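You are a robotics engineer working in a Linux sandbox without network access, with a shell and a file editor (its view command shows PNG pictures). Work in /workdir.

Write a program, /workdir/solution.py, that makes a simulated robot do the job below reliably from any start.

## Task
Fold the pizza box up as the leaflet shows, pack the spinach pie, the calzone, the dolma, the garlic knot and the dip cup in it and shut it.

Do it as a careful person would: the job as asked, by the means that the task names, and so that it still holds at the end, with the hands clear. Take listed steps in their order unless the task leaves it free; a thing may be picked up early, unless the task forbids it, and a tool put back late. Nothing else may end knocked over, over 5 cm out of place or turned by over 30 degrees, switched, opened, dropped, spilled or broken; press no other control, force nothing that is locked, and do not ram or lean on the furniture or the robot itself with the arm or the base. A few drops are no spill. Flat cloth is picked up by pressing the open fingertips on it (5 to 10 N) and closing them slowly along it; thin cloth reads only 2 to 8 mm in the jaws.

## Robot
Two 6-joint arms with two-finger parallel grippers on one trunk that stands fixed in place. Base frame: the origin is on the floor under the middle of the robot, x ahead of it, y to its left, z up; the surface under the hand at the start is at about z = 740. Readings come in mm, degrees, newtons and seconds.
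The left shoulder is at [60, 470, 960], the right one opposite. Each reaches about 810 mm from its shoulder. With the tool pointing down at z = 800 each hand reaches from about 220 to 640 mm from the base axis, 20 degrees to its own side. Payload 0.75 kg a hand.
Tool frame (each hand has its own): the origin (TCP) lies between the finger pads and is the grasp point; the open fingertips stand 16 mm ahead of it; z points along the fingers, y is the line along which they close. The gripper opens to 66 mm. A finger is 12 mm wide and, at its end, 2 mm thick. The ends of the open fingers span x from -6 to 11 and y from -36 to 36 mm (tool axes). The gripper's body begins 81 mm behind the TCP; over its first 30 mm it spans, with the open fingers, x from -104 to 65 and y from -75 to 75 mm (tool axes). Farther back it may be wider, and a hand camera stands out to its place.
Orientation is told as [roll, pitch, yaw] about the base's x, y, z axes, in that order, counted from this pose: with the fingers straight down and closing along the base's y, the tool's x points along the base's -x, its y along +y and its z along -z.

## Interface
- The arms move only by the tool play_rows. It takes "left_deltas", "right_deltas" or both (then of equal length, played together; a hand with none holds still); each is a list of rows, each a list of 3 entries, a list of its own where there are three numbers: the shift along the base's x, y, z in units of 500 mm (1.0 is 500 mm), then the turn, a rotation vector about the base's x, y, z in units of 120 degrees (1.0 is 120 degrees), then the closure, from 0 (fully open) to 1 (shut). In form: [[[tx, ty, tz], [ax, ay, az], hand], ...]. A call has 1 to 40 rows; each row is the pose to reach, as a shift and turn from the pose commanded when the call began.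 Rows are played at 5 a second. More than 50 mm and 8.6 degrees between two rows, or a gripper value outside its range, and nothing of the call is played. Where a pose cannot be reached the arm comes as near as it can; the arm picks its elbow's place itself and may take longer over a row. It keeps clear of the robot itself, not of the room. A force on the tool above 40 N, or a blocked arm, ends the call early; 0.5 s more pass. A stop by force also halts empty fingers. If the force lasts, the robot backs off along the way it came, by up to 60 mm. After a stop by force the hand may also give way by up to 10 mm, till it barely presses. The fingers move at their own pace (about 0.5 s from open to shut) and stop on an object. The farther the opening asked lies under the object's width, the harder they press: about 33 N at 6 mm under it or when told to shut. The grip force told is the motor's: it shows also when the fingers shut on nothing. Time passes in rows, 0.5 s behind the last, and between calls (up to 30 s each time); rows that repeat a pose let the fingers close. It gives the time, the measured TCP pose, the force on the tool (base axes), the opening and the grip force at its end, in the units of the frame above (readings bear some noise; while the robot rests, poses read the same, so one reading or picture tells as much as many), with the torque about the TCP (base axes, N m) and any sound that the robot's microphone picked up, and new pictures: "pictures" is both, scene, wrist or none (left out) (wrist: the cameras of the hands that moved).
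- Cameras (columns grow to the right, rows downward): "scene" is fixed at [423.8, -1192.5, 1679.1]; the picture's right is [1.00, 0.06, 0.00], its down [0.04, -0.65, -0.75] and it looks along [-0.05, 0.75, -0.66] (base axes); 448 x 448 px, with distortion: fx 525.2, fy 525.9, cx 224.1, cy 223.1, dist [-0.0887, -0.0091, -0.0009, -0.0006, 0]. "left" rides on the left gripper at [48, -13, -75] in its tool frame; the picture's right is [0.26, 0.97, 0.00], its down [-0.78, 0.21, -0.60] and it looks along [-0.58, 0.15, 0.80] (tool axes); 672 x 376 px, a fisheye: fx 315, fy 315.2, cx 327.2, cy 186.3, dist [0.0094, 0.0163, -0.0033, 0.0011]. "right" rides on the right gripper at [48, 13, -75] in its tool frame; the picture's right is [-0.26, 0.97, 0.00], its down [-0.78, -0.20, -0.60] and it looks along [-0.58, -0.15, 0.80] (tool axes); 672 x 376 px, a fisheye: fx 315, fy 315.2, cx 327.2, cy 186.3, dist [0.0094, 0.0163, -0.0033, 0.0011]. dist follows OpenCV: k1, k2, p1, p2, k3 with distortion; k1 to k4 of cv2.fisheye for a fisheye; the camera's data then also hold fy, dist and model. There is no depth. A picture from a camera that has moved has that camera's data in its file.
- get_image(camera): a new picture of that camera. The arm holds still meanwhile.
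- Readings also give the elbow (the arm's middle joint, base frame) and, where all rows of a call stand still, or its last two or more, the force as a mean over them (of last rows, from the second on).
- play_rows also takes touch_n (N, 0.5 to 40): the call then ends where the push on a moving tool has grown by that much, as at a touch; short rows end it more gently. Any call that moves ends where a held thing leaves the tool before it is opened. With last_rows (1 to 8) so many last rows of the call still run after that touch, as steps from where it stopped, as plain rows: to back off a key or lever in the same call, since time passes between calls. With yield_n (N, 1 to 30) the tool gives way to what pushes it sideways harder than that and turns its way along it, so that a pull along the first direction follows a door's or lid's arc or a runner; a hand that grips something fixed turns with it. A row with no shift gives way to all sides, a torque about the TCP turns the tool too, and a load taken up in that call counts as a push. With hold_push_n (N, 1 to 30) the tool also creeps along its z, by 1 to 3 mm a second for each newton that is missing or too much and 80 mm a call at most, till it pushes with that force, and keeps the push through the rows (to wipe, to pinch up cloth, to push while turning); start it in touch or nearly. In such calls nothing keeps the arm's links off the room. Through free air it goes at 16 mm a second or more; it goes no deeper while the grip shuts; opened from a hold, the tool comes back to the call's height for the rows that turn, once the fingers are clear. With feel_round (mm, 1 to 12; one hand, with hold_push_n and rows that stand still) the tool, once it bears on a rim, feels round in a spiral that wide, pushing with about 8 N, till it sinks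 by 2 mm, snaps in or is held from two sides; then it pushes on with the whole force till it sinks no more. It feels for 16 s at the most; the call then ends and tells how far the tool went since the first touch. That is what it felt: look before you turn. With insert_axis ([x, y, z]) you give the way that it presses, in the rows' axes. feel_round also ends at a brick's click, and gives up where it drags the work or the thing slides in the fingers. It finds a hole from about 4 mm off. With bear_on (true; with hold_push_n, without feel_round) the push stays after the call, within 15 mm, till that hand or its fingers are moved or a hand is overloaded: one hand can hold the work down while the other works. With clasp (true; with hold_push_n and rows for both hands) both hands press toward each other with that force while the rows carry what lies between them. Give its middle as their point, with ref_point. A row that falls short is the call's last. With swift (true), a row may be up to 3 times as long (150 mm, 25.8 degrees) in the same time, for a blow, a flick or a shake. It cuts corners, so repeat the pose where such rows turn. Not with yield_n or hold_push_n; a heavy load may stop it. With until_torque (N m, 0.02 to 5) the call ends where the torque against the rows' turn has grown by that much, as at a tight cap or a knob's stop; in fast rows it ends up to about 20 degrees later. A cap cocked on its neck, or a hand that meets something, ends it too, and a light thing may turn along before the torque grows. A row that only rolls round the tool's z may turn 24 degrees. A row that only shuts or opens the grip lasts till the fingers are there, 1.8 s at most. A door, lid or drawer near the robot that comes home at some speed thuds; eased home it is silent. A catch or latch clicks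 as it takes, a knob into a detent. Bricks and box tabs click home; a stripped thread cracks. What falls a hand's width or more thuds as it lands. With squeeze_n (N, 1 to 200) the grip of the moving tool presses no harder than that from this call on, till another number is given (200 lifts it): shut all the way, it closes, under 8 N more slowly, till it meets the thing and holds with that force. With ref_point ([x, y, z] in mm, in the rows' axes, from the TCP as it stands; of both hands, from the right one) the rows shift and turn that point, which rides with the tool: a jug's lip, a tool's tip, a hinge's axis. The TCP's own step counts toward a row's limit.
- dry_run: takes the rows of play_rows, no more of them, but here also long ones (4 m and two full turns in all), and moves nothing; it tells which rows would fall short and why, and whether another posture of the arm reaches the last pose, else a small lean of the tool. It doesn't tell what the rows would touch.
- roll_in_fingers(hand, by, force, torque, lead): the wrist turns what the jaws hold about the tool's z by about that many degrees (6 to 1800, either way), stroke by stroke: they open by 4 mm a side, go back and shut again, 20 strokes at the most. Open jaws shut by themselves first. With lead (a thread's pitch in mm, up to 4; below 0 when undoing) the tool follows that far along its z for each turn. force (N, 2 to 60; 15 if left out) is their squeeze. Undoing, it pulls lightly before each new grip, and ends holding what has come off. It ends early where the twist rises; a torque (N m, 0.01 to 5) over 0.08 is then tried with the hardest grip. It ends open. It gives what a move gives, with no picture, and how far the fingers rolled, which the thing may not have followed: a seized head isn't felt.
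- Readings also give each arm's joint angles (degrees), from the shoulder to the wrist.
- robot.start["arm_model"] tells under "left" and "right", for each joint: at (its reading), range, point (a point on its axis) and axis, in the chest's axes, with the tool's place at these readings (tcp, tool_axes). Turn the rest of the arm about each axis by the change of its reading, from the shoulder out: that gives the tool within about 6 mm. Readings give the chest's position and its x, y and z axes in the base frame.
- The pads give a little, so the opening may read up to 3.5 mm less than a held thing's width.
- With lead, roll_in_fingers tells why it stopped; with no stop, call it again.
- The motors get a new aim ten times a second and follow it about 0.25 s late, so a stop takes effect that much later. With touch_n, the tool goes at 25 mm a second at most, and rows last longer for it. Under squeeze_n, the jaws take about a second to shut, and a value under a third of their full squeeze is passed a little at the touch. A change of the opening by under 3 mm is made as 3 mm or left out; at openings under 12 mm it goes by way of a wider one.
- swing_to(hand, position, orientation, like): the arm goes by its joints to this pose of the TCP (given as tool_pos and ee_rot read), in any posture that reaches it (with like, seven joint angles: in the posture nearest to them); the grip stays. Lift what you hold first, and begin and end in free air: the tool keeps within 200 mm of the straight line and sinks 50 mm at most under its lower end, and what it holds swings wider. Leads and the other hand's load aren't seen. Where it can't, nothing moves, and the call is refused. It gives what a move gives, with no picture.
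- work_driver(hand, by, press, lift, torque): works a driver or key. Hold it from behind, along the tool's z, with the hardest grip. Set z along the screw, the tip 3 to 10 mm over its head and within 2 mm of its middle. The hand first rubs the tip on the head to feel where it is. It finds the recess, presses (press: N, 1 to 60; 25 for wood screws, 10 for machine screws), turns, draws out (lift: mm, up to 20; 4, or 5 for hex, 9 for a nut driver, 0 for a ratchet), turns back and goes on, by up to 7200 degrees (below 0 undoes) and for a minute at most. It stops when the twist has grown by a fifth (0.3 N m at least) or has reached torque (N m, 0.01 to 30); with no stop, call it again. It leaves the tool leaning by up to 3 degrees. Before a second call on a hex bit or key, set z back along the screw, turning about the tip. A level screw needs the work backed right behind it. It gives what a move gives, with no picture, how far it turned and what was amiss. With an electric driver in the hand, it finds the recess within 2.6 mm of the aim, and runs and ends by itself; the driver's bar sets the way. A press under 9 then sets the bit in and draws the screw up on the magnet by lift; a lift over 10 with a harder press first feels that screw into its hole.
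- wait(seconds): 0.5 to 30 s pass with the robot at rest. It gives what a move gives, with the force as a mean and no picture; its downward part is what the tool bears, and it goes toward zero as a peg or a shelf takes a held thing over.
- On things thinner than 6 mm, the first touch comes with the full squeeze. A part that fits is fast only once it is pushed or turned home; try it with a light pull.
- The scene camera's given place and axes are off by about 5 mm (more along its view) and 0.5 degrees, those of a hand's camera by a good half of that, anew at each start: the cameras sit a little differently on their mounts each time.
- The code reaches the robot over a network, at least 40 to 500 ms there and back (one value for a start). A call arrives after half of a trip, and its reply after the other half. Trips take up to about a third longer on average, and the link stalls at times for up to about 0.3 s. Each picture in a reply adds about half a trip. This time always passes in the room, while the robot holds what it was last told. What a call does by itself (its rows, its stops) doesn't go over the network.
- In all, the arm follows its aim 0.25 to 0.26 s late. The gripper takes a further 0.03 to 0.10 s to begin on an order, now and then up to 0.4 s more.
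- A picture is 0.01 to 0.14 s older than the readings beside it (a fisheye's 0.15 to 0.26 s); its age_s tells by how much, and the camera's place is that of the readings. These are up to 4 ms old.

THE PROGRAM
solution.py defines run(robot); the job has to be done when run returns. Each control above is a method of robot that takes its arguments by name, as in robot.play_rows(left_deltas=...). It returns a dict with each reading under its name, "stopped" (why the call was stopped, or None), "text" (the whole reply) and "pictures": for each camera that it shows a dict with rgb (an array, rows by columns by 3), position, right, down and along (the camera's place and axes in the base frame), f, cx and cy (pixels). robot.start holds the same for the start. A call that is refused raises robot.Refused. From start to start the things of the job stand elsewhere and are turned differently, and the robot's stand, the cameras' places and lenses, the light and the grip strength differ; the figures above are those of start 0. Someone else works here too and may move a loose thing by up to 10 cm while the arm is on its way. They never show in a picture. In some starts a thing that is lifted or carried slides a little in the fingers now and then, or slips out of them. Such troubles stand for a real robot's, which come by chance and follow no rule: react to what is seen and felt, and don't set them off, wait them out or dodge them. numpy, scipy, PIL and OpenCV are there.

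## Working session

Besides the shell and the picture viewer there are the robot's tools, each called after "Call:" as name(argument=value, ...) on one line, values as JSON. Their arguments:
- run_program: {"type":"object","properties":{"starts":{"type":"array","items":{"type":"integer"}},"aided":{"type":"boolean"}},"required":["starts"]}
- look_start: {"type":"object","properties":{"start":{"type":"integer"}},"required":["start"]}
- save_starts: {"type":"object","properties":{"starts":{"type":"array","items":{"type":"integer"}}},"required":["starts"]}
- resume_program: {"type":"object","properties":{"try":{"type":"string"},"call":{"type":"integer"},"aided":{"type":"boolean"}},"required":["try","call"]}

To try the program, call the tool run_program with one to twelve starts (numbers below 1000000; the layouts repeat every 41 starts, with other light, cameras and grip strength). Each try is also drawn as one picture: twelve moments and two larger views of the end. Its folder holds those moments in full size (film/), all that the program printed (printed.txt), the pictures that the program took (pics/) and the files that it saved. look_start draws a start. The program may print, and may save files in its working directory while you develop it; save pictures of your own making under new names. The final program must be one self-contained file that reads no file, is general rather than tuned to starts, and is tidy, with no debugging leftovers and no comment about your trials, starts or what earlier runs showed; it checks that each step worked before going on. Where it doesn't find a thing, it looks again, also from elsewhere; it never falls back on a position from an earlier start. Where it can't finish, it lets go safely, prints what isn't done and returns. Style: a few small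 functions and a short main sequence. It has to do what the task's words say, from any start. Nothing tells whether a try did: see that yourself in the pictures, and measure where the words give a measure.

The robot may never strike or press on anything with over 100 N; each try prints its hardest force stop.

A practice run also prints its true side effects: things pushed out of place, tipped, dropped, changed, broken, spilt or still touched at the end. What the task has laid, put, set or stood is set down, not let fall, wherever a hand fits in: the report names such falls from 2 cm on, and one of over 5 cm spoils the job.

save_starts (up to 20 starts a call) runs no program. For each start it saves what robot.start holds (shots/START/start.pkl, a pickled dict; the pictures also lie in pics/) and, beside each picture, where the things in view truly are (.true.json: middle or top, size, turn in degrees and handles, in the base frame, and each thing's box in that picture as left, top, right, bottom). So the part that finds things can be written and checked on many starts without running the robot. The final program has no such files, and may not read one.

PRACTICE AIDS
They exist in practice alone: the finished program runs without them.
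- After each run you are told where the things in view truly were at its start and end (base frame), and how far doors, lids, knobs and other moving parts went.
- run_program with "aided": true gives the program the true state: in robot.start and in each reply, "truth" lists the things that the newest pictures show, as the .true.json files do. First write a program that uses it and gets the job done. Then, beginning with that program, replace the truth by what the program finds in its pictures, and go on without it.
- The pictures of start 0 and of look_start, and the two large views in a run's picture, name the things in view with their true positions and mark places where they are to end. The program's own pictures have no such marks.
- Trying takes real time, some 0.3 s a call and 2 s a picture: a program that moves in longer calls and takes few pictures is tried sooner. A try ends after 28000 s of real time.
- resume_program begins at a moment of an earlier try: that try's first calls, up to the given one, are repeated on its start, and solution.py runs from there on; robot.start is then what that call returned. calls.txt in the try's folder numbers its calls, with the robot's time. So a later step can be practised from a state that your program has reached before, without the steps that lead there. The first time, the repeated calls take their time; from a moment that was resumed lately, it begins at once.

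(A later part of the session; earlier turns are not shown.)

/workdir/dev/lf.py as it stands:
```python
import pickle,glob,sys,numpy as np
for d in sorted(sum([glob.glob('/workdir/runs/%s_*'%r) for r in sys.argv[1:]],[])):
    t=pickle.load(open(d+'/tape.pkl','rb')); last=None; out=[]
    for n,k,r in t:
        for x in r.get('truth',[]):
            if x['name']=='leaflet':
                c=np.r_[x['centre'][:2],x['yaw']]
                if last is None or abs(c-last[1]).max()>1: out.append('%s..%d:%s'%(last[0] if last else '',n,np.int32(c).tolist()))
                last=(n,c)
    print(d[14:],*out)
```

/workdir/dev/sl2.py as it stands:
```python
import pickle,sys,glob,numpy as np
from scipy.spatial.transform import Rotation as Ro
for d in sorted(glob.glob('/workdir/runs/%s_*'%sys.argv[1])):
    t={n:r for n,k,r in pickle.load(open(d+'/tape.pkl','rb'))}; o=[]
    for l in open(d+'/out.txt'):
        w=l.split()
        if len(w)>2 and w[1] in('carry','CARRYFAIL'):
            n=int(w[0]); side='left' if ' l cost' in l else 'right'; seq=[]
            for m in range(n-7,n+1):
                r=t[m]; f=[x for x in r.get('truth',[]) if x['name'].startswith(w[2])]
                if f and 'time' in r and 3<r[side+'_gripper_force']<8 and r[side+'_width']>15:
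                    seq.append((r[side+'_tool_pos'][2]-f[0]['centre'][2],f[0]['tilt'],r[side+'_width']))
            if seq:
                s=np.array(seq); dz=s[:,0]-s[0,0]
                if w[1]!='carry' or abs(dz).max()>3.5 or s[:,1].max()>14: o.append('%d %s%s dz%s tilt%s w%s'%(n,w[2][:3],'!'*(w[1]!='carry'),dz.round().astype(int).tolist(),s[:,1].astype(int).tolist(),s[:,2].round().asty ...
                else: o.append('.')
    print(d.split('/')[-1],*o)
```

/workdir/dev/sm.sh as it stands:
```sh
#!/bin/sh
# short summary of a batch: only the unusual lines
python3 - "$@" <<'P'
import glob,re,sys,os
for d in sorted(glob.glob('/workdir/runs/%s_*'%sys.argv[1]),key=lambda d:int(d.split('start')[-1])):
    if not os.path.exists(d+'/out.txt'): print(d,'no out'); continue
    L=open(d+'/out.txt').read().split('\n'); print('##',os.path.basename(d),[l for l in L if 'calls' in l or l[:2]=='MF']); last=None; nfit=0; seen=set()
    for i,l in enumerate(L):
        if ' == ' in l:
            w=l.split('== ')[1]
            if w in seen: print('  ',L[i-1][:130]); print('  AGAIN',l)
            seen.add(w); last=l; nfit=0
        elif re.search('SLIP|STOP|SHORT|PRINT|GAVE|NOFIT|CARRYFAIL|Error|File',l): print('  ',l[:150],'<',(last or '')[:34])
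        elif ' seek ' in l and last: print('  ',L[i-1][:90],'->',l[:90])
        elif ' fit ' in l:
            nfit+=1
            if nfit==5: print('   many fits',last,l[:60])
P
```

Call:
run_program(starts=[6,20,21,23,24,26,27,28,29,30], aided=true)

```text
start 6: the program ran to its end; ended at 1542 s after 533 calls; force stops 0; side effects: none; picture: runs/071_start6/film.png
truly, at the start (base frame, mm): pizza box middle [360.0, 45.0, 741.0], turned -5.0 degrees; spinach pie middle [592.0, 396.0, 751.0], turned -105.0 degrees; pizza box inside top [360.0, 47.0, 743.0], turned -5.0 degrees; calzone middle [573.0, 222.0, 751.0], turned -27.0 degrees; dolma middle [286.0, -213.0, 750.0], turned 4.0 degrees; garlic knot middle [409.0, -245.0, 751.0], turned 5.0 degrees; dip cup middle [233.0, 489.0, 752.0], turned 110.0 degrees; pizza box right lid wing middle [486.0, 276.0, 741.0], turned to 0.0 degrees (shut 90.0, open 0.0); pizza box lid flap middle [388.0, 393.0, 741.0], turned to 0.0 degrees (shut 90.0, open 0.0); pizza box lid middle [379.0, 282.0, 741.0], turned to 0.0 degrees (shut 90.0, open 0.0); pizza box front wall middle [350.0, -76.0, 741.0], turned to -0.0 degrees (shut 90.0, open 0.0); pizza box wall top middle [348.0, -103.0, 741.0], turned to -0.0 degrees (shut 90.0, open 0.0); pizza box inner wall middle [346.0, -131.0, 741.0], turned to 0.0 degrees (shut 90.0, open 0.0); pizza box right back ear middle [486.0, 156.0, 741.0], turned to 0.0 degrees (shut 90.0, open 0.0); pizza box left front ear middle [235.0, -67.0, 741.0], turned to -0.0 degrees (shut 90.0, open 0.0); pizza box right front ear middle [466.0, -86.0, 741.0], turned to -0.0 degrees (shut 90.0, open 0.0)
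truly, at the end (base frame, mm): pizza box wall top middle [391.0, -116.0, 791.0], turned to 90.2 degrees (shut 90.0, open 0.0); pizza box front wall middle [391.0, -119.0, 766.0], turned to 89.4 degrees (shut 90.0, open 0.0); pizza box inner wall middle [391.0, -112.0, 766.0], turned to 88.9 degrees (shut 90.0, open 0.0); pizza box back wall middle [399.0, 75.0, 766.0], turned to 87.9 degrees (shut 90.0, open 0.0)
truly, parts that move: pizza box right lid wing turns from 90 (shut) to 0 (open) degrees: 0 at the start, 0 to 163.4 on the way, 96.9 at the end; pizza box lid flap turns from 90 (shut) to 0 (open) degrees: 0 at the start, 0 to 121.8 on the way, 85.8 at the end; pizza box lid turns from 90 (shut) to 0 (open) degrees: 0 at the start, -1.6 to 94.2 on the way, 94 at the end; pizza box front wall turns from 90 (shut) to 0 (open) degrees: -0 at the start, -0 to 90.6 on the way, 89.4 at the end; pizza box wall top turns from 90 (shut) to 0 (open) degrees: -0 at the start, -0.1 to 97.8 on the way, 90.2 at the end; pizza box inner wall turns from 90 (shut) to 0 (open) degrees: 0 at the start, -0.1 to 110.3 on the way, 88.9 at the end; pizza box right back ear turns from 90 (shut) to 0 (open) degrees: 0 at the start, -72.1 to 157 on the way, 89.6 at the end; pizza box left front ear turns from 90 (shut) to 0 (open) degrees: -0 at the start, -64.6 to 147.8 on the way, 89.6 at the end

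start 20: the program ran to its end; ended at 1697 s after 569 calls; force stops 0; side effects: none; picture: runs/071_start20/film.png
truly, at the start (base frame, mm): pizza box middle [352.0, 89.0, 741.0], turned 168.0 degrees; spinach pie middle [237.0, 382.0, 751.0], turned 140.0 degrees; pizza box inside top [351.0, 88.0, 743.0], turned 168.0 degrees; calzone middle [571.0, 422.0, 751.0], turned 2.0 degrees; dolma middle [272.0, -393.0, 750.0], turned 149.0 degrees; garlic knot middle [373.0, -367.0, 751.0], turned 60.0 degrees; dip cup middle [582.0, 212.0, 752.0], turned -93.0 degrees; pizza box inner wall middle [388.0, 262.0, 741.0], turned to 0.0 degrees (shut 90.0, open 0.0); pizza box wall top middle [382.0, 235.0, 741.0], turned to -0.0 degrees (shut 90.0, open 0.0); pizza box front wall middle [377.0, 208.0, 741.0], turned to -0.0 degrees (shut 90.0, open 0.0); pizza box left front ear middle [490.0, 186.0, 741.0], turned to -0.0 degrees (shut 90.0, open 0.0); pizza box lid middle [303.0, -143.0, 741.0], turned to 0.0 degrees (shut 90.0, open 0.0); pizza box back wall middle [327.0, -29.0, 741.0], turned to -0.0 degrees (shut 90.0, open 0.0); pizza box right front ear middle [263.0, 233.0, 741.0], turned to -0.0 degrees (shut 90.0, open 0.0); pizza box right lid wing middle [199.0, -125.0, 741.0], turned to 0.0 degrees (shut 90.0, open 0.0); pizza box right back ear middle [214.0, -5.0, 741.0], turned to 0.0 degrees (shut 90.0, open 0.0)
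truly, at the end (base frame, mm): pizza box middle [399.0, 21.0, 741.0], turned -177.0 degrees; pizza box inside top [399.0, 20.0, 743.0], turned -177.0 degrees; pizza box wall top middle [394.0, 115.0, 791.0], turned to 85.8 degrees (shut 90.0, open 0.0); pizza box front wall middle [394.0, 118.0, 766.0], turned to 89.4 degrees (shut 90.0, open 0.0); pizza box inner wall middle [394.0, 111.0, 767.0], turned to 93.3 degrees (shut 90.0, open 0.0); pizza box lid flap middle [394.0, 107.0, 765.0], turned to 85.8 degrees (shut 90.0, open 0.0); pizza box back wall middle [404.0, -76.0, 766.0], turned to 87.8 degrees (shut 90.0, open 0.0)
truly, parts that move: pizza box inner wall turns from 90 (shut) to 0 (open) degrees: 0 at the start, -1.4 to 110.2 on the way, 93.3 at the end; pizza box wall top turns from 90 (shut) to 0 (open) degrees: -0 at the start, -0.1 to 90.2 on the way, 85.8 at the end; pizza box front wall turns from 90 (shut) to 0 (open) degrees: -0 at the start, -0 to 90.5 on the way, 89.4 at the end; pizza box left front ear turns from 90 (shut) to 0 (open) degrees: -0 at the start, -74.6 to 147.4 on the way, 89.6 at the end; pizza box lid turns from 90 (shut) to 0 (open) degrees: 0 at the start, -1.8 to 94 on the way, 94 at the end; pizza box back wall turns from 90 (shut) to 0 (open) degrees: -0 at the start, -2.4 to 90.7 on the way, 87.8 at the end; pizza box right front ear turns from 90 (shut) to 0 (open) degrees: -0 at the start, -58.9 to 148 on the way, 89.6 at the end; pizza box right lid wing turns from 90 (shut) to 0 (open) degrees: 0 at the start, 0 to 160.2 on the way, 95.2 at the end

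start 21: the program ran to its end; ended at 1687 s after 570 calls; force stops 0; side effects: none; picture: runs/071_start21/film.png
truly, at the start (base frame, mm): pizza box middle [402.0, -59.0, 741.0], turned 12.0 degrees; spinach pie middle [604.0, 326.0, 751.0], turned 136.0 degrees; pizza box inside top [401.0, -58.0, 743.0], turned 12.0 degrees; calzone middle [451.0, 350.0, 751.0], turned -53.0 degrees; dolma middle [287.0, -296.0, 750.0], turned 47.0 degrees; garlic knot middle [240.0, -199.0, 751.0], turned 43.0 degrees; dip cup middle [331.0, 458.0, 752.0], turned -72.0 degrees; pizza box left side middle [288.0, -84.0, 741.0], turned to 0.0 degrees (shut 90.0, open 0.0); pizza box left back ear middle [262.0, 34.0, 741.0], turned to 0.0 degrees (shut 90.0, open 0.0); pizza box left front ear middle [314.0, -204.0, 741.0], turned to -0.0 degrees (shut 90.0, open 0.0); pizza box lid middle [351.0, 173.0, 741.0], turned to 0.0 degrees (shut 90.0, open 0.0); pizza box right lid wing middle [454.0, 199.0, 741.0], turned to 0.0 degrees (shut 90.0, open 0.0); pizza box lid flap middle [327.0, 281.0, 741.0], turned to 0.0 degrees (shut 90.0, open 0.0); pizza box back wall middle [376.0, 59.0, 741.0], turned to -0.0 degrees (shut 90.0, open 0.0); pizza box front wall middle [428.0, -178.0, 741.0], turned to -0.0 degrees (shut 90.0, open 0.0); pizza box wall top middle [434.0, -205.0, 741.0], turned to -0.0 degrees (shut 90.0, open 0.0)
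truly, at the end (base frame, mm): pizza box inside top [392.0, -16.0, 743.0], turned -2.0 degrees; pizza box wall top middle [388.0, -111.0, 791.0], turned to 90.3 degrees (shut 90.0, open 0.0); pizza box front wall middle [388.0, -114.0, 766.0], turned to 89.4 degrees (shut 90.0, open 0.0); pizza box inner wall middle [388.0, -107.0, 766.0], turned to 88.9 degrees (shut 90.0, open 0.0); pizza box back wall middle [396.0, 80.0, 766.0], turned to 87.6 degrees (shut 90.0, open 0.0)
truly, parts that move: pizza box left side turns from 90 (shut) to 0 (open) degrees: 0 at the start, 0 to 155.9 on the way, 90 at the end; pizza box left back ear turns from 90 (shut) to 0 (open) degrees: 0 at the start, -62.9 to 158 on the way, 90 at the end; pizza box left front ear turns from 90 (shut) to 0 (open) degrees: -0 at the start, -62.9 to 147.6 on the way, 89.6 at the end; pizza box lid turns from 90 (shut) to 0 (open) degrees: 0 at the start, -1.2 to 94.4 on the way, 94.4 at the end; pizza box right lid wing turns from 90 (shut) to 0 (open) degrees: 0 at the start, 0 to 160.6 on the way, 95.6 at the end; pizza box lid flap turns from 90 (shut) to 0 (open) degrees: 0 at the start, 0 to 116.4 on the way, 85.3 at the end; pizza box back wall turns from 90 (shut) to 0 (open) degrees: -0 at the start, -2.5 to 90.7 on the way, 87.6 at the end; pizza box front wall turns from 90 (shut) to 0 (open) degrees: -0 at the start, -0 to 90.6 on the way, 89.4 at the end

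start 23: the program ran to its end; ended at 1611 s after 550 calls; force stops 0; side effects: none; picture: runs/071_start23/film.png
truly, at the start (base frame, mm): pizza box middle [337.0, 52.0, 741.0], turned 178.0 degrees; spinach pie middle [243.0, 362.0, 751.0], turned 65.0 degrees; pizza box inside top [337.0, 50.0, 743.0], turned 178.0 degrees; calzone middle [375.0, 367.0, 751.0], turned -30.0 degrees; dolma middle [483.0, -364.0, 750.0], turned 101.0 degrees; garlic knot middle [281.0, -408.0, 751.0], turned -11.0 degrees; dip cup middle [580.0, 348.0, 752.0], turned -110.0 degrees; pizza box back wall middle [334.0, -69.0, 741.0], turned to -0.0 degrees (shut 90.0, open 0.0); pizza box lid middle [330.0, -185.0, 741.0], turned to 0.0 degrees (shut 90.0, open 0.0); pizza box left back ear middle [450.0, -72.0, 741.0], turned to 0.0 degrees (shut 90.0, open 0.0); pizza box right back ear middle [218.0, -66.0, 741.0], turned to 0.0 degrees (shut 90.0, open 0.0); pizza box inner wall middle [342.0, 228.0, 741.0], turned to 0.0 degrees (shut 90.0, open 0.0); pizza box left lid wing middle [437.0, -192.0, 741.0], turned to 0.0 degrees (shut 90.0, open 0.0); pizza box wall top middle [341.0, 201.0, 741.0], turned to -0.0 degrees (shut 90.0, open 0.0); pizza box right lid wing middle [224.0, -186.0, 741.0], turned to 0.0 degrees (shut 90.0, open 0.0); pizza box front wall middle [341.0, 173.0, 741.0], turned to -0.0 degrees (shut 90.0, open 0.0)
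truly, at the end (base frame, mm): pizza box middle [402.0, 23.0, 741.0], turned -177.0 degrees; pizza box wall top middle [397.0, 116.0, 791.0], turned to 81.0 degrees (shut 90.0, open 0.0); pizza box front wall middle [397.0, 119.0, 766.0], turned to 89.5 degrees (shut 90.0, open 0.0); pizza box inner wall middle [397.0, 112.0, 767.0], turned to 98.0 degrees (shut 90.0, open 0.0); pizza box lid flap middle [397.0, 108.0, 764.0], turned to 85.4 degrees (shut 90.0, open 0.0); pizza box back wall middle [407.0, -75.0, 766.0], turned to 87.6 degrees (shut 90.0, open 0.0)
truly, parts that move: pizza box back wall turns from 90 (shut) to 0 (open) degrees: -0 at the start, -2 to 90.7 on the way, 87.6 at the end; pizza box lid turns from 90 (shut) to 0 (open) degrees: 0 at the start, -2.7 to 94.4 on the way, 94.4 at the end; pizza box left back ear turns from 90 (shut) to 0 (open) degrees: 0 at the start, -71.6 to 157.5 on the way, 89.8 at the end; pizza box right back ear turns from 90 (shut) to 0 (open) degrees: 0 at the start, -66.3 to 158.1 on the way, 90 at the end; pizza box inner wall turns from 90 (shut) to 0 (open) degrees: 0 at the start, 0 to 110.4 on the way, 98 at the end; pizza box left lid wing turns from 90 (shut) to 0 (open) degrees: 0 at the start, 0 to 165.8 on the way, 98.3 at the end; pizza box wall top turns from 90 (shut) to 0 (open) degrees: -0 at the start, -0 to 92 on the way, 81 at the end; pizza box right lid wing turns from 90 (shut) to 0 (open) degrees: 0 at the start, 0 to 157.6 on the way, 93.6 at the end

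start 24: the program ran to its end; ended at 1627 s after 494 calls; force stops 1, the hardest at 40 N; side effects: none; picture: runs/071_start24/film.png
truly, at the start (base frame, mm): pizza box middle [338.0, 3.0, 741.0], turned -176.0 degrees; spinach pie middle [594.0, 204.0, 751.0], turned -177.0 degrees; pizza box inside top [338.0, 2.0, 743.0], turned -176.0 degrees; calzone middle [335.0, 340.0, 751.0], turned -44.0 degrees; dolma middle [416.0, -483.0, 750.0], turned -39.0 degrees; garlic knot middle [267.0, -501.0, 751.0], turned -155.0 degrees; dip cup middle [440.0, 287.0, 752.0], turned 163.0 degrees; pizza box lid middle [357.0, -233.0, 741.0], turned to 0.0 degrees (shut 90.0, open 0.0); pizza box left lid wing middle [463.0, -228.0, 741.0], turned to 0.0 degrees (shut 90.0, open 0.0); pizza box lid flap middle [366.0, -344.0, 741.0], turned to 0.0 degrees (shut 90.0, open 0.0); pizza box back wall middle [348.0, -118.0, 741.0], turned to -0.0 degrees (shut 90.0, open 0.0); pizza box left back ear middle [463.0, -108.0, 741.0], turned to 0.0 degrees (shut 90.0, open 0.0); pizza box right lid wing middle [251.0, -245.0, 741.0], turned to 0.0 degrees (shut 90.0, open 0.0); pizza box wall top middle [327.0, 152.0, 741.0], turned to -0.0 degrees (shut 90.0, open 0.0); pizza box front wall middle [329.0, 124.0, 741.0], turned to -0.0 degrees (shut 90.0, open 0.0); pizza box inner wall middle [324.0, 179.0, 741.0], turned to 0.0 degrees (shut 90.0, open 0.0)
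truly, at the end (base frame, mm): pizza box middle [398.0, 29.0, 741.0], turned -177.0 degrees; pizza box wall top middle [393.0, 122.0, 791.0], turned to 89.6 degrees (shut 90.0, open 0.0); pizza box front wall middle [392.0, 125.0, 766.0], turned to 89.4 degrees (shut 90.0, open 0.0); pizza box inner wall middle [393.0, 118.0, 766.0], turned to 89.6 degrees (shut 90.0, open 0.0); pizza box lid flap middle [393.0, 114.0, 764.0], turned to 85.5 degrees (shut 90.0, open 0.0); pizza box back wall middle [403.0, -69.0, 766.0], turned to 87.7 degrees (shut 90.0, open 0.0)
truly, parts that move: pizza box lid turns from 90 (shut) to 0 (open) degrees: 0 at the start, -1.4 to 94.3 on the way, 94.3 at the end; pizza box left lid wing turns from 90 (shut) to 0 (open) degrees: 0 at the start, 0 to 162.9 on the way, 97.2 at the end; pizza box lid flap turns from 90 (shut) to 0 (open) degrees: 0 at the start, 0 to 127.1 on the way, 85.5 at the end; pizza box back wall turns from 90 (shut) to 0 (open) degrees: -0 at the start, -3.5 to 90.8 on the way, 87.7 at the end; pizza box left back ear turns from 90 (shut) to 0 (open) degrees: 0 at the start, -74.7 to 157.2 on the way, 90.1 at the end; pizza box right lid wing turns from 90 (shut) to 0 (open) degrees: 0 at the start, 0 to 161.4 on the way, 96.4 at the end; pizza box wall top turns from 90 (shut) to 0 (open) degrees: -0 at the start, -0 to 97.2 on the way, 89.6 at the end; pizza box front wall turns from 90 (shut) to 0 (open) degrees: -0 at the start, -0 to 90.6 on the way, 89.4 at the end

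start 26: the program ran to its end; ended at 1577 s after 545 calls; force stops 1, the hardest at 40 N; side effects: none; picture: runs/071_start26/film.png
truly, at the start (base frame, mm): pizza box middle [344.0, 2.0, 741.0], turned 171.0 degrees; spinach pie middle [369.0, 322.0, 751.0], turned -104.0 degrees; pizza box inside top [343.0, 0.0, 743.0], turned 171.0 degrees; calzone middle [550.0, 204.0, 751.0], turned -75.0 degrees; dolma middle [442.0, -488.0, 750.0], turned 177.0 degrees; garlic knot middle [518.0, -376.0, 751.0], turned 139.0 degrees; dip cup middle [235.0, 278.0, 752.0], turned 90.0 degrees; pizza box front wall middle [363.0, 121.0, 741.0], turned to -0.0 degrees (shut 90.0, open 0.0); pizza box wall top middle [367.0, 149.0, 741.0], turned to -0.0 degrees (shut 90.0, open 0.0); pizza box inner wall middle [372.0, 176.0, 741.0], turned to 0.0 degrees (shut 90.0, open 0.0); pizza box right front ear middle [249.0, 141.0, 741.0], turned to -0.0 degrees (shut 90.0, open 0.0); pizza box right back ear middle [210.0, -99.0, 741.0], turned to 0.0 degrees (shut 90.0, open 0.0); pizza box back wall middle [324.0, -118.0, 741.0], turned to -0.0 degrees (shut 90.0, open 0.0); pizza box right side middle [229.0, 20.0, 741.0], turned to 0.0 degrees (shut 90.0, open 0.0); pizza box right lid wing middle [200.0, -219.0, 741.0], turned to 0.0 degrees (shut 90.0, open 0.0); pizza box lid middle [306.0, -233.0, 741.0], turned to 0.0 degrees (shut 90.0, open 0.0)
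truly, at the end (base frame, mm): pizza box middle [394.0, 27.0, 741.0], turned -177.0 degrees; pizza box wall top middle [389.0, 120.0, 791.0], turned to 89.9 degrees (shut 90.0, open 0.0); pizza box front wall middle [389.0, 124.0, 766.0], turned to 89.4 degrees (shut 90.0, open 0.0); pizza box inner wall middle [389.0, 117.0, 766.0], turned to 89.3 degrees (shut 90.0, open 0.0); pizza box lid flap middle [389.0, 112.0, 764.0], turned to 85.8 degrees (shut 90.0, open 0.0); pizza box back wall middle [400.0, -70.0, 766.0], turned to 88.1 degrees (shut 90.0, open 0.0)
truly, parts that move: pizza box front wall turns from 90 (shut) to 0 (open) degrees: -0 at the start, -0 to 90.6 on the way, 89.4 at the end; pizza box wall top turns from 90 (shut) to 0 (open) degrees: -0 at the start, -0 to 96.9 on the way, 89.9 at the end; pizza box inner wall turns from 90 (shut) to 0 (open) degrees: 0 at the start, 0 to 109.5 on the way, 89.3 at the end; pizza box right front ear turns from 90 (shut) to 0 (open) degrees: -0 at the start, -62.1 to 147.4 on the way, 89.6 at the end; pizza box right back ear turns from 90 (shut) to 0 (open) degrees: 0 at the start, -62.1 to 157.6 on the way, 89.7 at the end; pizza box back wall turns from 90 (shut) to 0 (open) degrees: -0 at the start, -4.2 to 90.7 on the way, 88.1 at the end; pizza box right side turns from 90 (shut) to 0 (open) degrees: 0 at the start, 0 to 155.7 on the way, 90.1 at the end; pizza box right lid wing turns from 90 (shut) to 0 (open) degrees: 0 at the start, 0 to 159.3 on the way, 94.9 at the end

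start 27: the program ran to its end; ended at 1871 s after 570 calls; force stops 0; side effects: none; picture: runs/071_start27/film.png
truly, at the start (base frame, mm): pizza box middle [314.0, 44.0, 741.0], turned -155.0 degrees; spinach pie middle [267.0, 295.0, 751.0], turned 10.0 degrees; pizza box inside top [315.0, 42.0, 743.0], turned -155.0 degrees; calzone middle [512.0, 81.0, 751.0], turned 38.0 degrees; dolma middle [256.0, -292.0, 750.0], turned 8.0 degrees; garlic knot middle [412.0, -382.0, 751.0], turned -8.0 degrees; dip cup middle [487.0, 334.0, 752.0], turned -73.0 degrees; pizza box right back ear middle [261.0, -115.0, 741.0], turned to 0.0 degrees (shut 90.0, open 0.0); pizza box right lid wing middle [321.0, -219.0, 741.0], turned to 0.0 degrees (shut 90.0, open 0.0); pizza box back wall middle [366.0, -66.0, 741.0], turned to -0.0 degrees (shut 90.0, open 0.0); pizza box lid middle [415.0, -171.0, 741.0], turned to 0.0 degrees (shut 90.0, open 0.0); pizza box right side middle [209.0, -6.0, 741.0], turned to 0.0 degrees (shut 90.0, open 0.0); pizza box left lid wing middle [513.0, -129.0, 741.0], turned to 0.0 degrees (shut 90.0, open 0.0); pizza box left back ear middle [471.0, -16.0, 741.0], turned to 0.0 degrees (shut 90.0, open 0.0); pizza box lid flap middle [463.0, -272.0, 741.0], turned to 0.0 degrees (shut 90.0, open 0.0); pizza box front wall middle [263.0, 154.0, 741.0], turned to -0.0 degrees (shut 90.0, open 0.0)
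truly, at the end (base frame, mm): pizza box middle [403.0, 29.0, 741.0], turned -177.0 degrees; pizza box wall top middle [398.0, 122.0, 791.0], turned to 89.4 degrees (shut 90.0, open 0.0); pizza box front wall middle [398.0, 126.0, 766.0], turned to 89.4 degrees (shut 90.0, open 0.0); pizza box inner wall middle [399.0, 118.0, 766.0], turned to 89.8 degrees (shut 90.0, open 0.0); pizza box lid flap middle [399.0, 114.0, 765.0], turned to 86.1 degrees (shut 90.0, open 0.0); pizza box back wall middle [409.0, -68.0, 766.0], turned to 88.0 degrees (shut 90.0, open 0.0)
truly, parts that move: pizza box right back ear turns from 90 (shut) to 0 (open) degrees: 0 at the start, -64.7 to 158.4 on the way, 90.1 at the end; pizza box right lid wing turns from 90 (shut) to 0 (open) degrees: 0 at the start, 0 to 160 on the way, 95.2 at the end; pizza box back wall turns from 90 (shut) to 0 (open) degrees: -0 at the start, -4.1 to 90.7 on the way, 88 at the end; pizza box lid turns from 90 (shut) to 0 (open) degrees: 0 at the start, -1.6 to 94.5 on the way, 93.8 at the end; pizza box right side turns from 90 (shut) to 0 (open) degrees: 0 at the start, 0 to 156.5 on the way, 89.8 at the end; pizza box left lid wing turns from 90 (shut) to 0 (open) degrees: 0 at the start, 0 to 164.6 on the way, 97.9 at the end; pizza box left back ear turns from 90 (shut) to 0 (open) degrees: 0 at the start, -75.6 to 157.1 on the way, 90 at the end; pizza box lid flap turns from 90 (shut) to 0 (open) degrees: 0 at the start, 0 to 122.5 on the way, 86.1 at the end

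start 28: the program ran to its end; ended at 1460 s after 530 calls; force stops 0; side effects: none; picture: runs/071_start28/film.png
truly, at the start (base frame, mm): pizza box middle [322.0, 146.0, 741.0], turned -170.0 degrees; spinach pie middle [336.0, 447.0, 751.0], turned -128.0 degrees; pizza box inside top [322.0, 144.0, 743.0], turned -170.0 degrees; calzone middle [476.0, 452.0, 751.0], turned -85.0 degrees; dolma middle [254.0, -352.0, 750.0], turned 119.0 degrees; garlic knot middle [506.0, -232.0, 751.0], turned 76.0 degrees; dip cup middle [505.0, 256.0, 752.0], turned 21.0 degrees; pizza box right back ear middle [229.0, 7.0, 741.0], turned to 0.0 degrees (shut 90.0, open 0.0); pizza box back wall middle [343.0, 27.0, 741.0], turned to -0.0 degrees (shut 90.0, open 0.0); pizza box right lid wing middle [260.0, -109.0, 741.0], turned to 0.0 degrees (shut 90.0, open 0.0); pizza box lid middle [364.0, -87.0, 741.0], turned to 0.0 degrees (shut 90.0, open 0.0); pizza box right side middle [208.0, 126.0, 741.0], turned to 0.0 degrees (shut 90.0, open 0.0); pizza box left back ear middle [458.0, 48.0, 741.0], turned to 0.0 degrees (shut 90.0, open 0.0); pizza box left front ear middle [415.0, 287.0, 741.0], turned to -0.0 degrees (shut 90.0, open 0.0); pizza box left lid wing middle [469.0, -72.0, 741.0], turned to 0.0 degrees (shut 90.0, open 0.0); pizza box wall top middle [296.0, 293.0, 741.0], turned to -0.0 degrees (shut 90.0, open 0.0)
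truly, at the end (base frame, mm): pizza box middle [399.0, 20.0, 741.0], turned -178.0 degrees; pizza box inside top [399.0, 18.0, 743.0], turned -178.0 degrees; pizza box wall top middle [395.0, 113.0, 791.0], turned to 90.0 degrees (shut 90.0, open 0.0); pizza box front wall middle [395.0, 117.0, 766.0], turned to 89.4 degrees (shut 90.0, open 0.0); pizza box lid flap middle [395.0, 105.0, 766.0], turned to 86.2 degrees (shut 90.0, open 0.0); pizza box back wall middle [403.0, -78.0, 766.0], turned to 87.7 degrees (shut 90.0, open 0.0)
truly, parts that move: pizza box right back ear turns from 90 (shut) to 0 (open) degrees: 0 at the start, -44.4 to 158.4 on the way, 90 at the end; pizza box back wall turns from 90 (shut) to 0 (open) degrees: -0 at the start, -3.3 to 90.7 on the way, 87.7 at the end; pizza box right lid wing turns from 90 (shut) to 0 (open) degrees: 0 at the start, 0 to 161.2 on the way, 95.9 at the end; pizza box lid turns from 90 (shut) to 0 (open) degrees: 0 at the start, -1.9 to 93.5 on the way, 93.5 at the end; pizza box right side turns from 90 (shut) to 0 (open) degrees: 0 at the start, 0 to 150.6 on the way, 89.8 at the end; pizza box left back ear turns from 90 (shut) to 0 (open) degrees: 0 at the start, -75.5 to 157.6 on the way, 90 at the end; pizza box left front ear turns from 90 (shut) to 0 (open) degrees: -0 at the start, -75.5 to 148.5 on the way, 89.6 at the end; pizza box left lid wing turns from 90 (shut) to 0 (open) degrees: 0 at the start, 0 to 168.7 on the way, 100.4 at the end

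start 29: the program ran to its end; ended at 1666 s after 543 calls; force stops 0; side effects: none; picture: runs/071_start29/film.png
truly, at the start (base frame, mm): pizza box middle [388.0, -11.0, 741.0], turned 175.0 degrees; spinach pie middle [248.0, 216.0, 751.0], turned -130.0 degrees; pizza box inside top [388.0, -13.0, 743.0], turned 175.0 degrees; calzone middle [566.0, 208.0, 751.0], turned 23.0 degrees; dolma middle [253.0, -543.0, 750.0], turned 20.0 degrees; garlic knot middle [547.0, -352.0, 751.0], turned 61.0 degrees; dip cup middle [381.0, 325.0, 752.0], turned -50.0 degrees; pizza box left lid wing middle [473.0, -260.0, 741.0], turned to 0.0 degrees (shut 90.0, open 0.0); pizza box lid middle [368.0, -247.0, 741.0], turned to 0.0 degrees (shut 90.0, open 0.0); pizza box lid flap middle [358.0, -358.0, 741.0], turned to 0.0 degrees (shut 90.0, open 0.0); pizza box right front ear middle [283.0, 121.0, 741.0], turned to -0.0 degrees (shut 90.0, open 0.0); pizza box front wall middle [398.0, 110.0, 741.0], turned to -0.0 degrees (shut 90.0, open 0.0); pizza box left back ear middle [493.0, -141.0, 741.0], turned to 0.0 degrees (shut 90.0, open 0.0); pizza box wall top middle [401.0, 138.0, 741.0], turned to -0.0 degrees (shut 90.0, open 0.0); pizza box inner wall middle [403.0, 165.0, 741.0], turned to 0.0 degrees (shut 90.0, open 0.0); pizza box back wall middle [378.0, -132.0, 741.0], turned to -0.0 degrees (shut 90.0, open 0.0)
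truly, at the end (base frame, mm): pizza box middle [397.0, 28.0, 741.0], turned -176.0 degrees; pizza box wall top middle [391.0, 121.0, 791.0], turned to 88.8 degrees (shut 90.0, open 0.0); pizza box front wall middle [391.0, 124.0, 766.0], turned to 89.4 degrees (shut 90.0, open 0.0); pizza box inner wall middle [391.0, 117.0, 767.0], turned to 90.4 degrees (shut 90.0, open 0.0); pizza box lid flap middle [391.0, 113.0, 764.0], turned to 86.0 degrees (shut 90.0, open 0.0); pizza box back wall middle [403.0, -69.0, 766.0], turned to 88.2 degrees (shut 90.0, open 0.0)
truly, parts that move: pizza box left lid wing turns from 90 (shut) to 0 (open) degrees: 0 at the start, 0 to 161.5 on the way, 95.9 at the end; pizza box lid turns from 90 (shut) to 0 (open) degrees: 0 at the start, -1.6 to 94 on the way, 93.8 at the end; pizza box lid flap turns from 90 (shut) to 0 (open) degrees: 0 at the start, 0 to 124.7 on the way, 86 at the end; pizza box right front ear turns from 90 (shut) to 0 (open) degrees: -0 at the start, -47.3 to 147.6 on the way, 89.6 at the end; pizza box front wall turns from 90 (shut) to 0 (open) degrees: -0 at the start, -0 to 90.5 on the way, 89.4 at the end; pizza box left back ear turns from 90 (shut) to 0 (open) degrees: 0 at the start, -74.2 to 156 on the way, 90 at the end; pizza box wall top turns from 90 (shut) to 0 (open) degrees: -0 at the start, -0 to 97.7 on the way, 88.8 at the end; pizza box inner wall turns from 90 (shut) to 0 (open) degrees: 0 at the start, 0 to 109.6 on the way, 90.4 at the end

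start 30: the program ran to its end; ended at 1564 s after 543 calls; force stops 0; side effects: none; picture: runs/071_start30/film.png
truly, at the start (base frame, mm): pizza box middle [378.0, 35.0, 741.0], turned 149.0 degrees; spinach pie middle [536.0, 315.0, 751.0], turned -144.0 degrees; pizza box inside top [377.0, 34.0, 743.0], turned 149.0 degrees; calzone middle [355.0, 295.0, 751.0], turned 27.0 degrees; dolma middle [309.0, -400.0, 750.0], turned -174.0 degrees; garlic knot middle [531.0, -451.0, 751.0], turned 41.0 degrees; dip cup middle [330.0, 426.0, 752.0], turned 33.0 degrees; pizza box right front ear middle [341.0, 200.0, 741.0], turned to -0.0 degrees (shut 90.0, open 0.0); pizza box wall top middle [454.0, 164.0, 741.0], turned to -0.0 degrees (shut 90.0, open 0.0); pizza box front wall middle [440.0, 140.0, 741.0], turned to -0.0 degrees (shut 90.0, open 0.0); pizza box inner wall middle [468.0, 187.0, 741.0], turned to 0.0 degrees (shut 90.0, open 0.0); pizza box right side middle [278.0, 95.0, 741.0], turned to 0.0 degrees (shut 90.0, open 0.0); pizza box back wall middle [316.0, -69.0, 741.0], turned to -0.0 degrees (shut 90.0, open 0.0); pizza box left front ear middle [540.0, 81.0, 741.0], turned to -0.0 degrees (shut 90.0, open 0.0); pizza box lid middle [257.0, -169.0, 741.0], turned to 0.0 degrees (shut 90.0, open 0.0); pizza box right lid wing middle [164.0, -117.0, 741.0], turned to 0.0 degrees (shut 90.0, open 0.0)
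truly, at the end (base frame, mm): pizza box middle [408.0, 29.0, 741.0], turned -178.0 degrees; pizza box inside top [408.0, 27.0, 743.0], turned -178.0 degrees; pizza box wall top middle [405.0, 122.0, 791.0], turned to 89.3 degrees (shut 90.0, open 0.0); pizza box front wall middle [405.0, 126.0, 766.0], turned to 89.4 degrees (shut 90.0, open 0.0); pizza box inner wall middle [405.0, 118.0, 766.0], turned to 89.9 degrees (shut 90.0, open 0.0); pizza box lid flap middle [405.0, 114.0, 764.0], turned to 86.0 degrees (shut 90.0, open 0.0); pizza box back wall middle [412.0, -69.0, 766.0], turned to 88.2 degrees (shut 90.0, open 0.0)
truly, parts that move: pizza box right front ear turns from 90 (shut) to 0 (open) degrees: -0 at the start, -66.7 to 147.4 on the way, 89.6 at the end; pizza box wall top turns from 90 (shut) to 0 (open) degrees: -0 at the start, -0 to 97.8 on the way, 89.3 at the end; pizza box front wall turns from 90 (shut) to 0 (open) degrees: -0 at the start, -0 to 90.5 on the way, 89.4 at the end; pizza box inner wall turns from 90 (shut) to 0 (open) degrees: 0 at the start, 0 to 108.6 on the way, 89.9 at the end; pizza box right side turns from 90 (shut) to 0 (open) degrees: 0 at the start, 0 to 157.1 on the way, 89.9 at the end; pizza box back wall turns from 90 (shut) to 0 (open) degrees: -0 at the start, -4.7 to 90.7 on the way, 88.2 at the end; pizza box left front ear turns from 90 (shut) to 0 (open) degrees: -0 at the start, -73.5 to 147.7 on the way, 89.6 at the end; pizza box lid turns from 90 (shut) to 0 (open) degrees: 0 at the start, -1.5 to 94.4 on the way, 93.8 at the end
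```

```bash
cd /workdir; sh dev/sm.sh 071; python3 dev/lf.py 071; python3 dev/sl2.py 071
```

```text
## 071_start6 ['MF 62 0.0 0.0 0.0 0.0', '533 calls 1223 s real']
   465 see calzo [ 378 -490 355.] 0.44 d=23 [60 46.]  -> 478 seek ('calz', 322, -534, 90)
## 071_start20 ['MF 65 0.0 0.0 0.0 0.0', '569 calls 1315 s real']
   54 STOP stopped in row 6 (left hand): the held thing left the tool; the commanded pose is now the measured one < 17 == bring the blank within reach
   PRINT bring the blank within reach: stopped in row 6 (left hand): the held thing left the tool; the commanded pose is now the measured one < 17 == bring the blank within reach
   66 fit 435 0.001 [352 91 -12.] [0.2 2 0.1] -> 79 seek ('dip ', 462, 438, 0)
   79 seek ('dip ', 462, 438, 0)
  AGAIN 79 == bring the blank within reach
   141 SLIP [30 11 7.] < 131 == fold the near side up
   493 STOP stopped in row 6 (left hand): the held thing left the tool; the commanded pose is now the measured one < 486 == pack the calzone
   494 CARRYFAIL calzo l cost 0 [360 65 180.] w 49.0 < 486 == pack the calzone
   499 anchor right [-0 0 0.] -> 511 seek ('calz', 408, 448, 350)
   514 fit 673 0.000 [395 27 -0.] [-1.9 2 -0 ]
  AGAIN 514 == pack the calzone
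## 071_start21 ['MF 74 0.0 0.0 0.0 0.0', '570 calls 1291 s real']
   many fits 35 == bring the blank within reach 157 fit 2024 0.001 [401 133 -1.] [ 4.2 2.6 -0.1]
   475 SHORT right hand out of reach, approached as far as the arm can: row 18 (row 18: the arm would meet the other arm; short by 9.0 mm and 3.0 degrees < 459 == pack the dip cup
   476 SHORT left hand out of reach, approached as far as the arm can: row 1 (row 1: the arm would meet the other arm; short by 6.0 mm and 0.0 degrees) < 459 == pack the dip cup
## 071_start23 ['MF 72 0.0 0.0 0.0 0.0', '550 calls 1257 s real']
   269 STOP stopped in row 2 (left hand): the held thing left the tool; the commanded pose is now the measured one < 249 == roll the front wall in
   367 fit 575 0.000 [410 140 1.] [-4.4 -1.6 -0.2] wt=90/82 iw=90/98 Nwg=45/40
  AGAIN 367 == fold the near wing up
   391 SLIP [26 -9 4.] < 367 == fold the near wing up
## 071_start24 ['MF 56 0.001 0.001 0.001 0.001', '494 calls 1184 s real']
   52 CARRYFAIL spina l cost 53 [400 544 90.] w 65.5 < 17 == bring the blank within reach
   52 CARRYFAIL spina l cost 53 [400 544 90.] w 65.5 -> 65 seek ('spin', 604, 198, 180)
   310 STOP stopped in row 19 (left hand): the force on the tool passed its limit at 40 N (the readings are from after the < 293 == fold the flap up
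   PRINT fold the flap up: stopped in row 19 (left hand): the force on the tool passed its limit at 40 N (the readings are from after the stop); the comm < 293 == fold the flap up
## 071_start26 ['MF 66 0.0 0.0 0.0 0.0', '545 calls 1218 s real']
   70 STOP stopped in row 3 (right hand): the force on the tool passed its limit at 40 N (the readings are from after the < 17 == bring the blank within reach
   PRINT bring the blank within reach: stopped in row 3 (right hand): the force on the tool passed its limit at 40 N (the readings are from after the sto < 17 == bring the blank within reach
   79 NOFIT 63 0.289 [400 135 0.] [ 55.2 128.4 9 ] < 17 == bring the blank within reach
   79 fit 385 0.000 [348 4 -9.] [ 3.5 -2.4 0.1]
  AGAIN 79 == bring the blank within reach
   470 STOP stopped in row 6 (left hand): the held thing left the tool; the commanded pose is now the measured one < 464 == pack the calzone
   471 CARRYFAIL calzo l cost 0 [360 64 -0.] w 49.0 < 464 == pack the calzone
   476 anchor right [-0 0 -0.] -> 488 seek ('calz', 498, 467, 0)
   491 fit 651 0.000 [395 27 -0.] [ 3.7 -3.3 -0.2] nfe=85/90
  AGAIN 491 == pack the calzone
## 071_start27 ['MF 68 0.0 0.0 0.0 0.0', '570 calls 1396 s real']
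   34 see spina [284 295 130.] 0.10 d=20 [-73 -17.]  -> 47 seek ('spin', 354, 310, 10)
   104 NOFIT 141 0.029 [400 135 0.] [ 39.9 15.5 -14.5] < 17 == bring the blank within reach
   many fits 17 == bring the blank within reach 156 fit 476 0.000 [403 133 0.] [ 1.6 -0.9 0.2]
   495 STOP stopped in row 6 (left hand): the held thing left the tool; the commanded pose is now the measured one < 489 == pack the calzone
   496 CARRYFAIL calzo l cost 3 [369 70 -0.] w 49.4 < 489 == pack the calzone
   501 anchor right [ 0 -0 0.] -> 513 seek ('calz', 497, 460, 0)
   516 fit 690 0.000 [403 36 -0.] [ 1.2 -1.8 0.3]
  AGAIN 516 == pack the calzone
## 071_start28 ['MF 70 0.0 0.0 0.0 0.0', '530 calls 1210 s real']
## 071_start29 ['MF 66 0.0 0.0 0.0 0.0', '543 calls 1306 s real']
   34 see spina [270 226 200.] 0.10 d=28 [-56 -36.]  -> 47 seek ('spin', 326, 254, 205)
   137 SLIP [31 12 6.] < 127 == fold the near side up
   143 SLIP [30 11 8.] < 127 == fold the near side up
## 071_start30 ['MF 70 0.0 0.0 0.0 0.0', '543 calls 1248 s real']
   many fits 17 == bring the blank within reach 138 fit 2047 0.002 [406 137 -1.] [-2.9 3.7 0.3]
   424 see dip c [404 454 0.] 0.00 d=7 [46 94.]  -> 437 seek ('dip ', 354, 362, 0)
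071_start20 ..19:[781, 165, -83]
071_start21 ..322:[706, 31, -88]
071_start23 ..3:[621, -98, -89] 15..104:[635, -99, -92]
071_start24 ..3:[654, -89, -75] 61..111:[668, -88, -78]
071_start26 ..13:[683, -168, -85]
071_start27 ..78:[774, -83, -99]
071_start28 ..34:[764, 91, -100]
071_start29 ..3:[746, -175, -92]
071_start30 ..33:[728, 76, -85]
071_start6 ..12:[638, -61, -84] 69..172:[644, -63, -86]
071_start20 . . . . 494 cal! dz[0, 0] tilt[0, 0] w[40, 40] .
071_start21 . . . . . .
071_start23 . . . . . . .
071_start24 . . 52 spi! dz[0] tilt[0] w[58] . . . .
071_start26 . . . . . . 471 cal! dz[0] tilt[0] w[40] 504 cal dz[0, 4, 3, 3] tilt[0, 0, 0, 0] w[40, 40, 40, 40]
071_start27 . . . . . . . 496 cal! dz[0] tilt[0] w[40] .
071_start28 . . . . . .
071_start29 . . . .
071_start30 . . . . . .
071_start6 . . . . . . . .
```

```bash
cd /workdir; ls; ls runs | tail -30; wc -l src/*; cat dev/mk.sh
```

```text
dev
pics
runs
shots
solution.py
src
src_065
src_071
start0
067_start7
067_start8
067_start9
068_start7
069_start0
069_start10
069_start11
069_start13
069_start14
069_start2
069_start6
069_start7
070_start11
070_start13
070_start15
070_start16
070_start17
070_start18
070_start2
070_start6
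071_start20
071_start21
071_start23
071_start24
071_start26
071_start27
071_start28
071_start29
071_start30
071_start6
   51 src/a_head.py
  108 src/b_arm.py
   69 src/c_view.py
   85 src/d_box.py
  158 src/e_fit.py
  113 src/e_food.py
  171 src/f_move.py
  151 src/g_job.py
   54 src/h_room.py
  197 src/i_food.py
  336 src/j_fold.py
   93 src/k_shut.py
   79 src/l_main.py
   12 src/z_run.py
 1677 total
#!/bin/sh
cd /workdir; cat src/[a-y]_*.py dev/wrap.py dev/m.py > solution.py; echo "$1" >> solution.py
```

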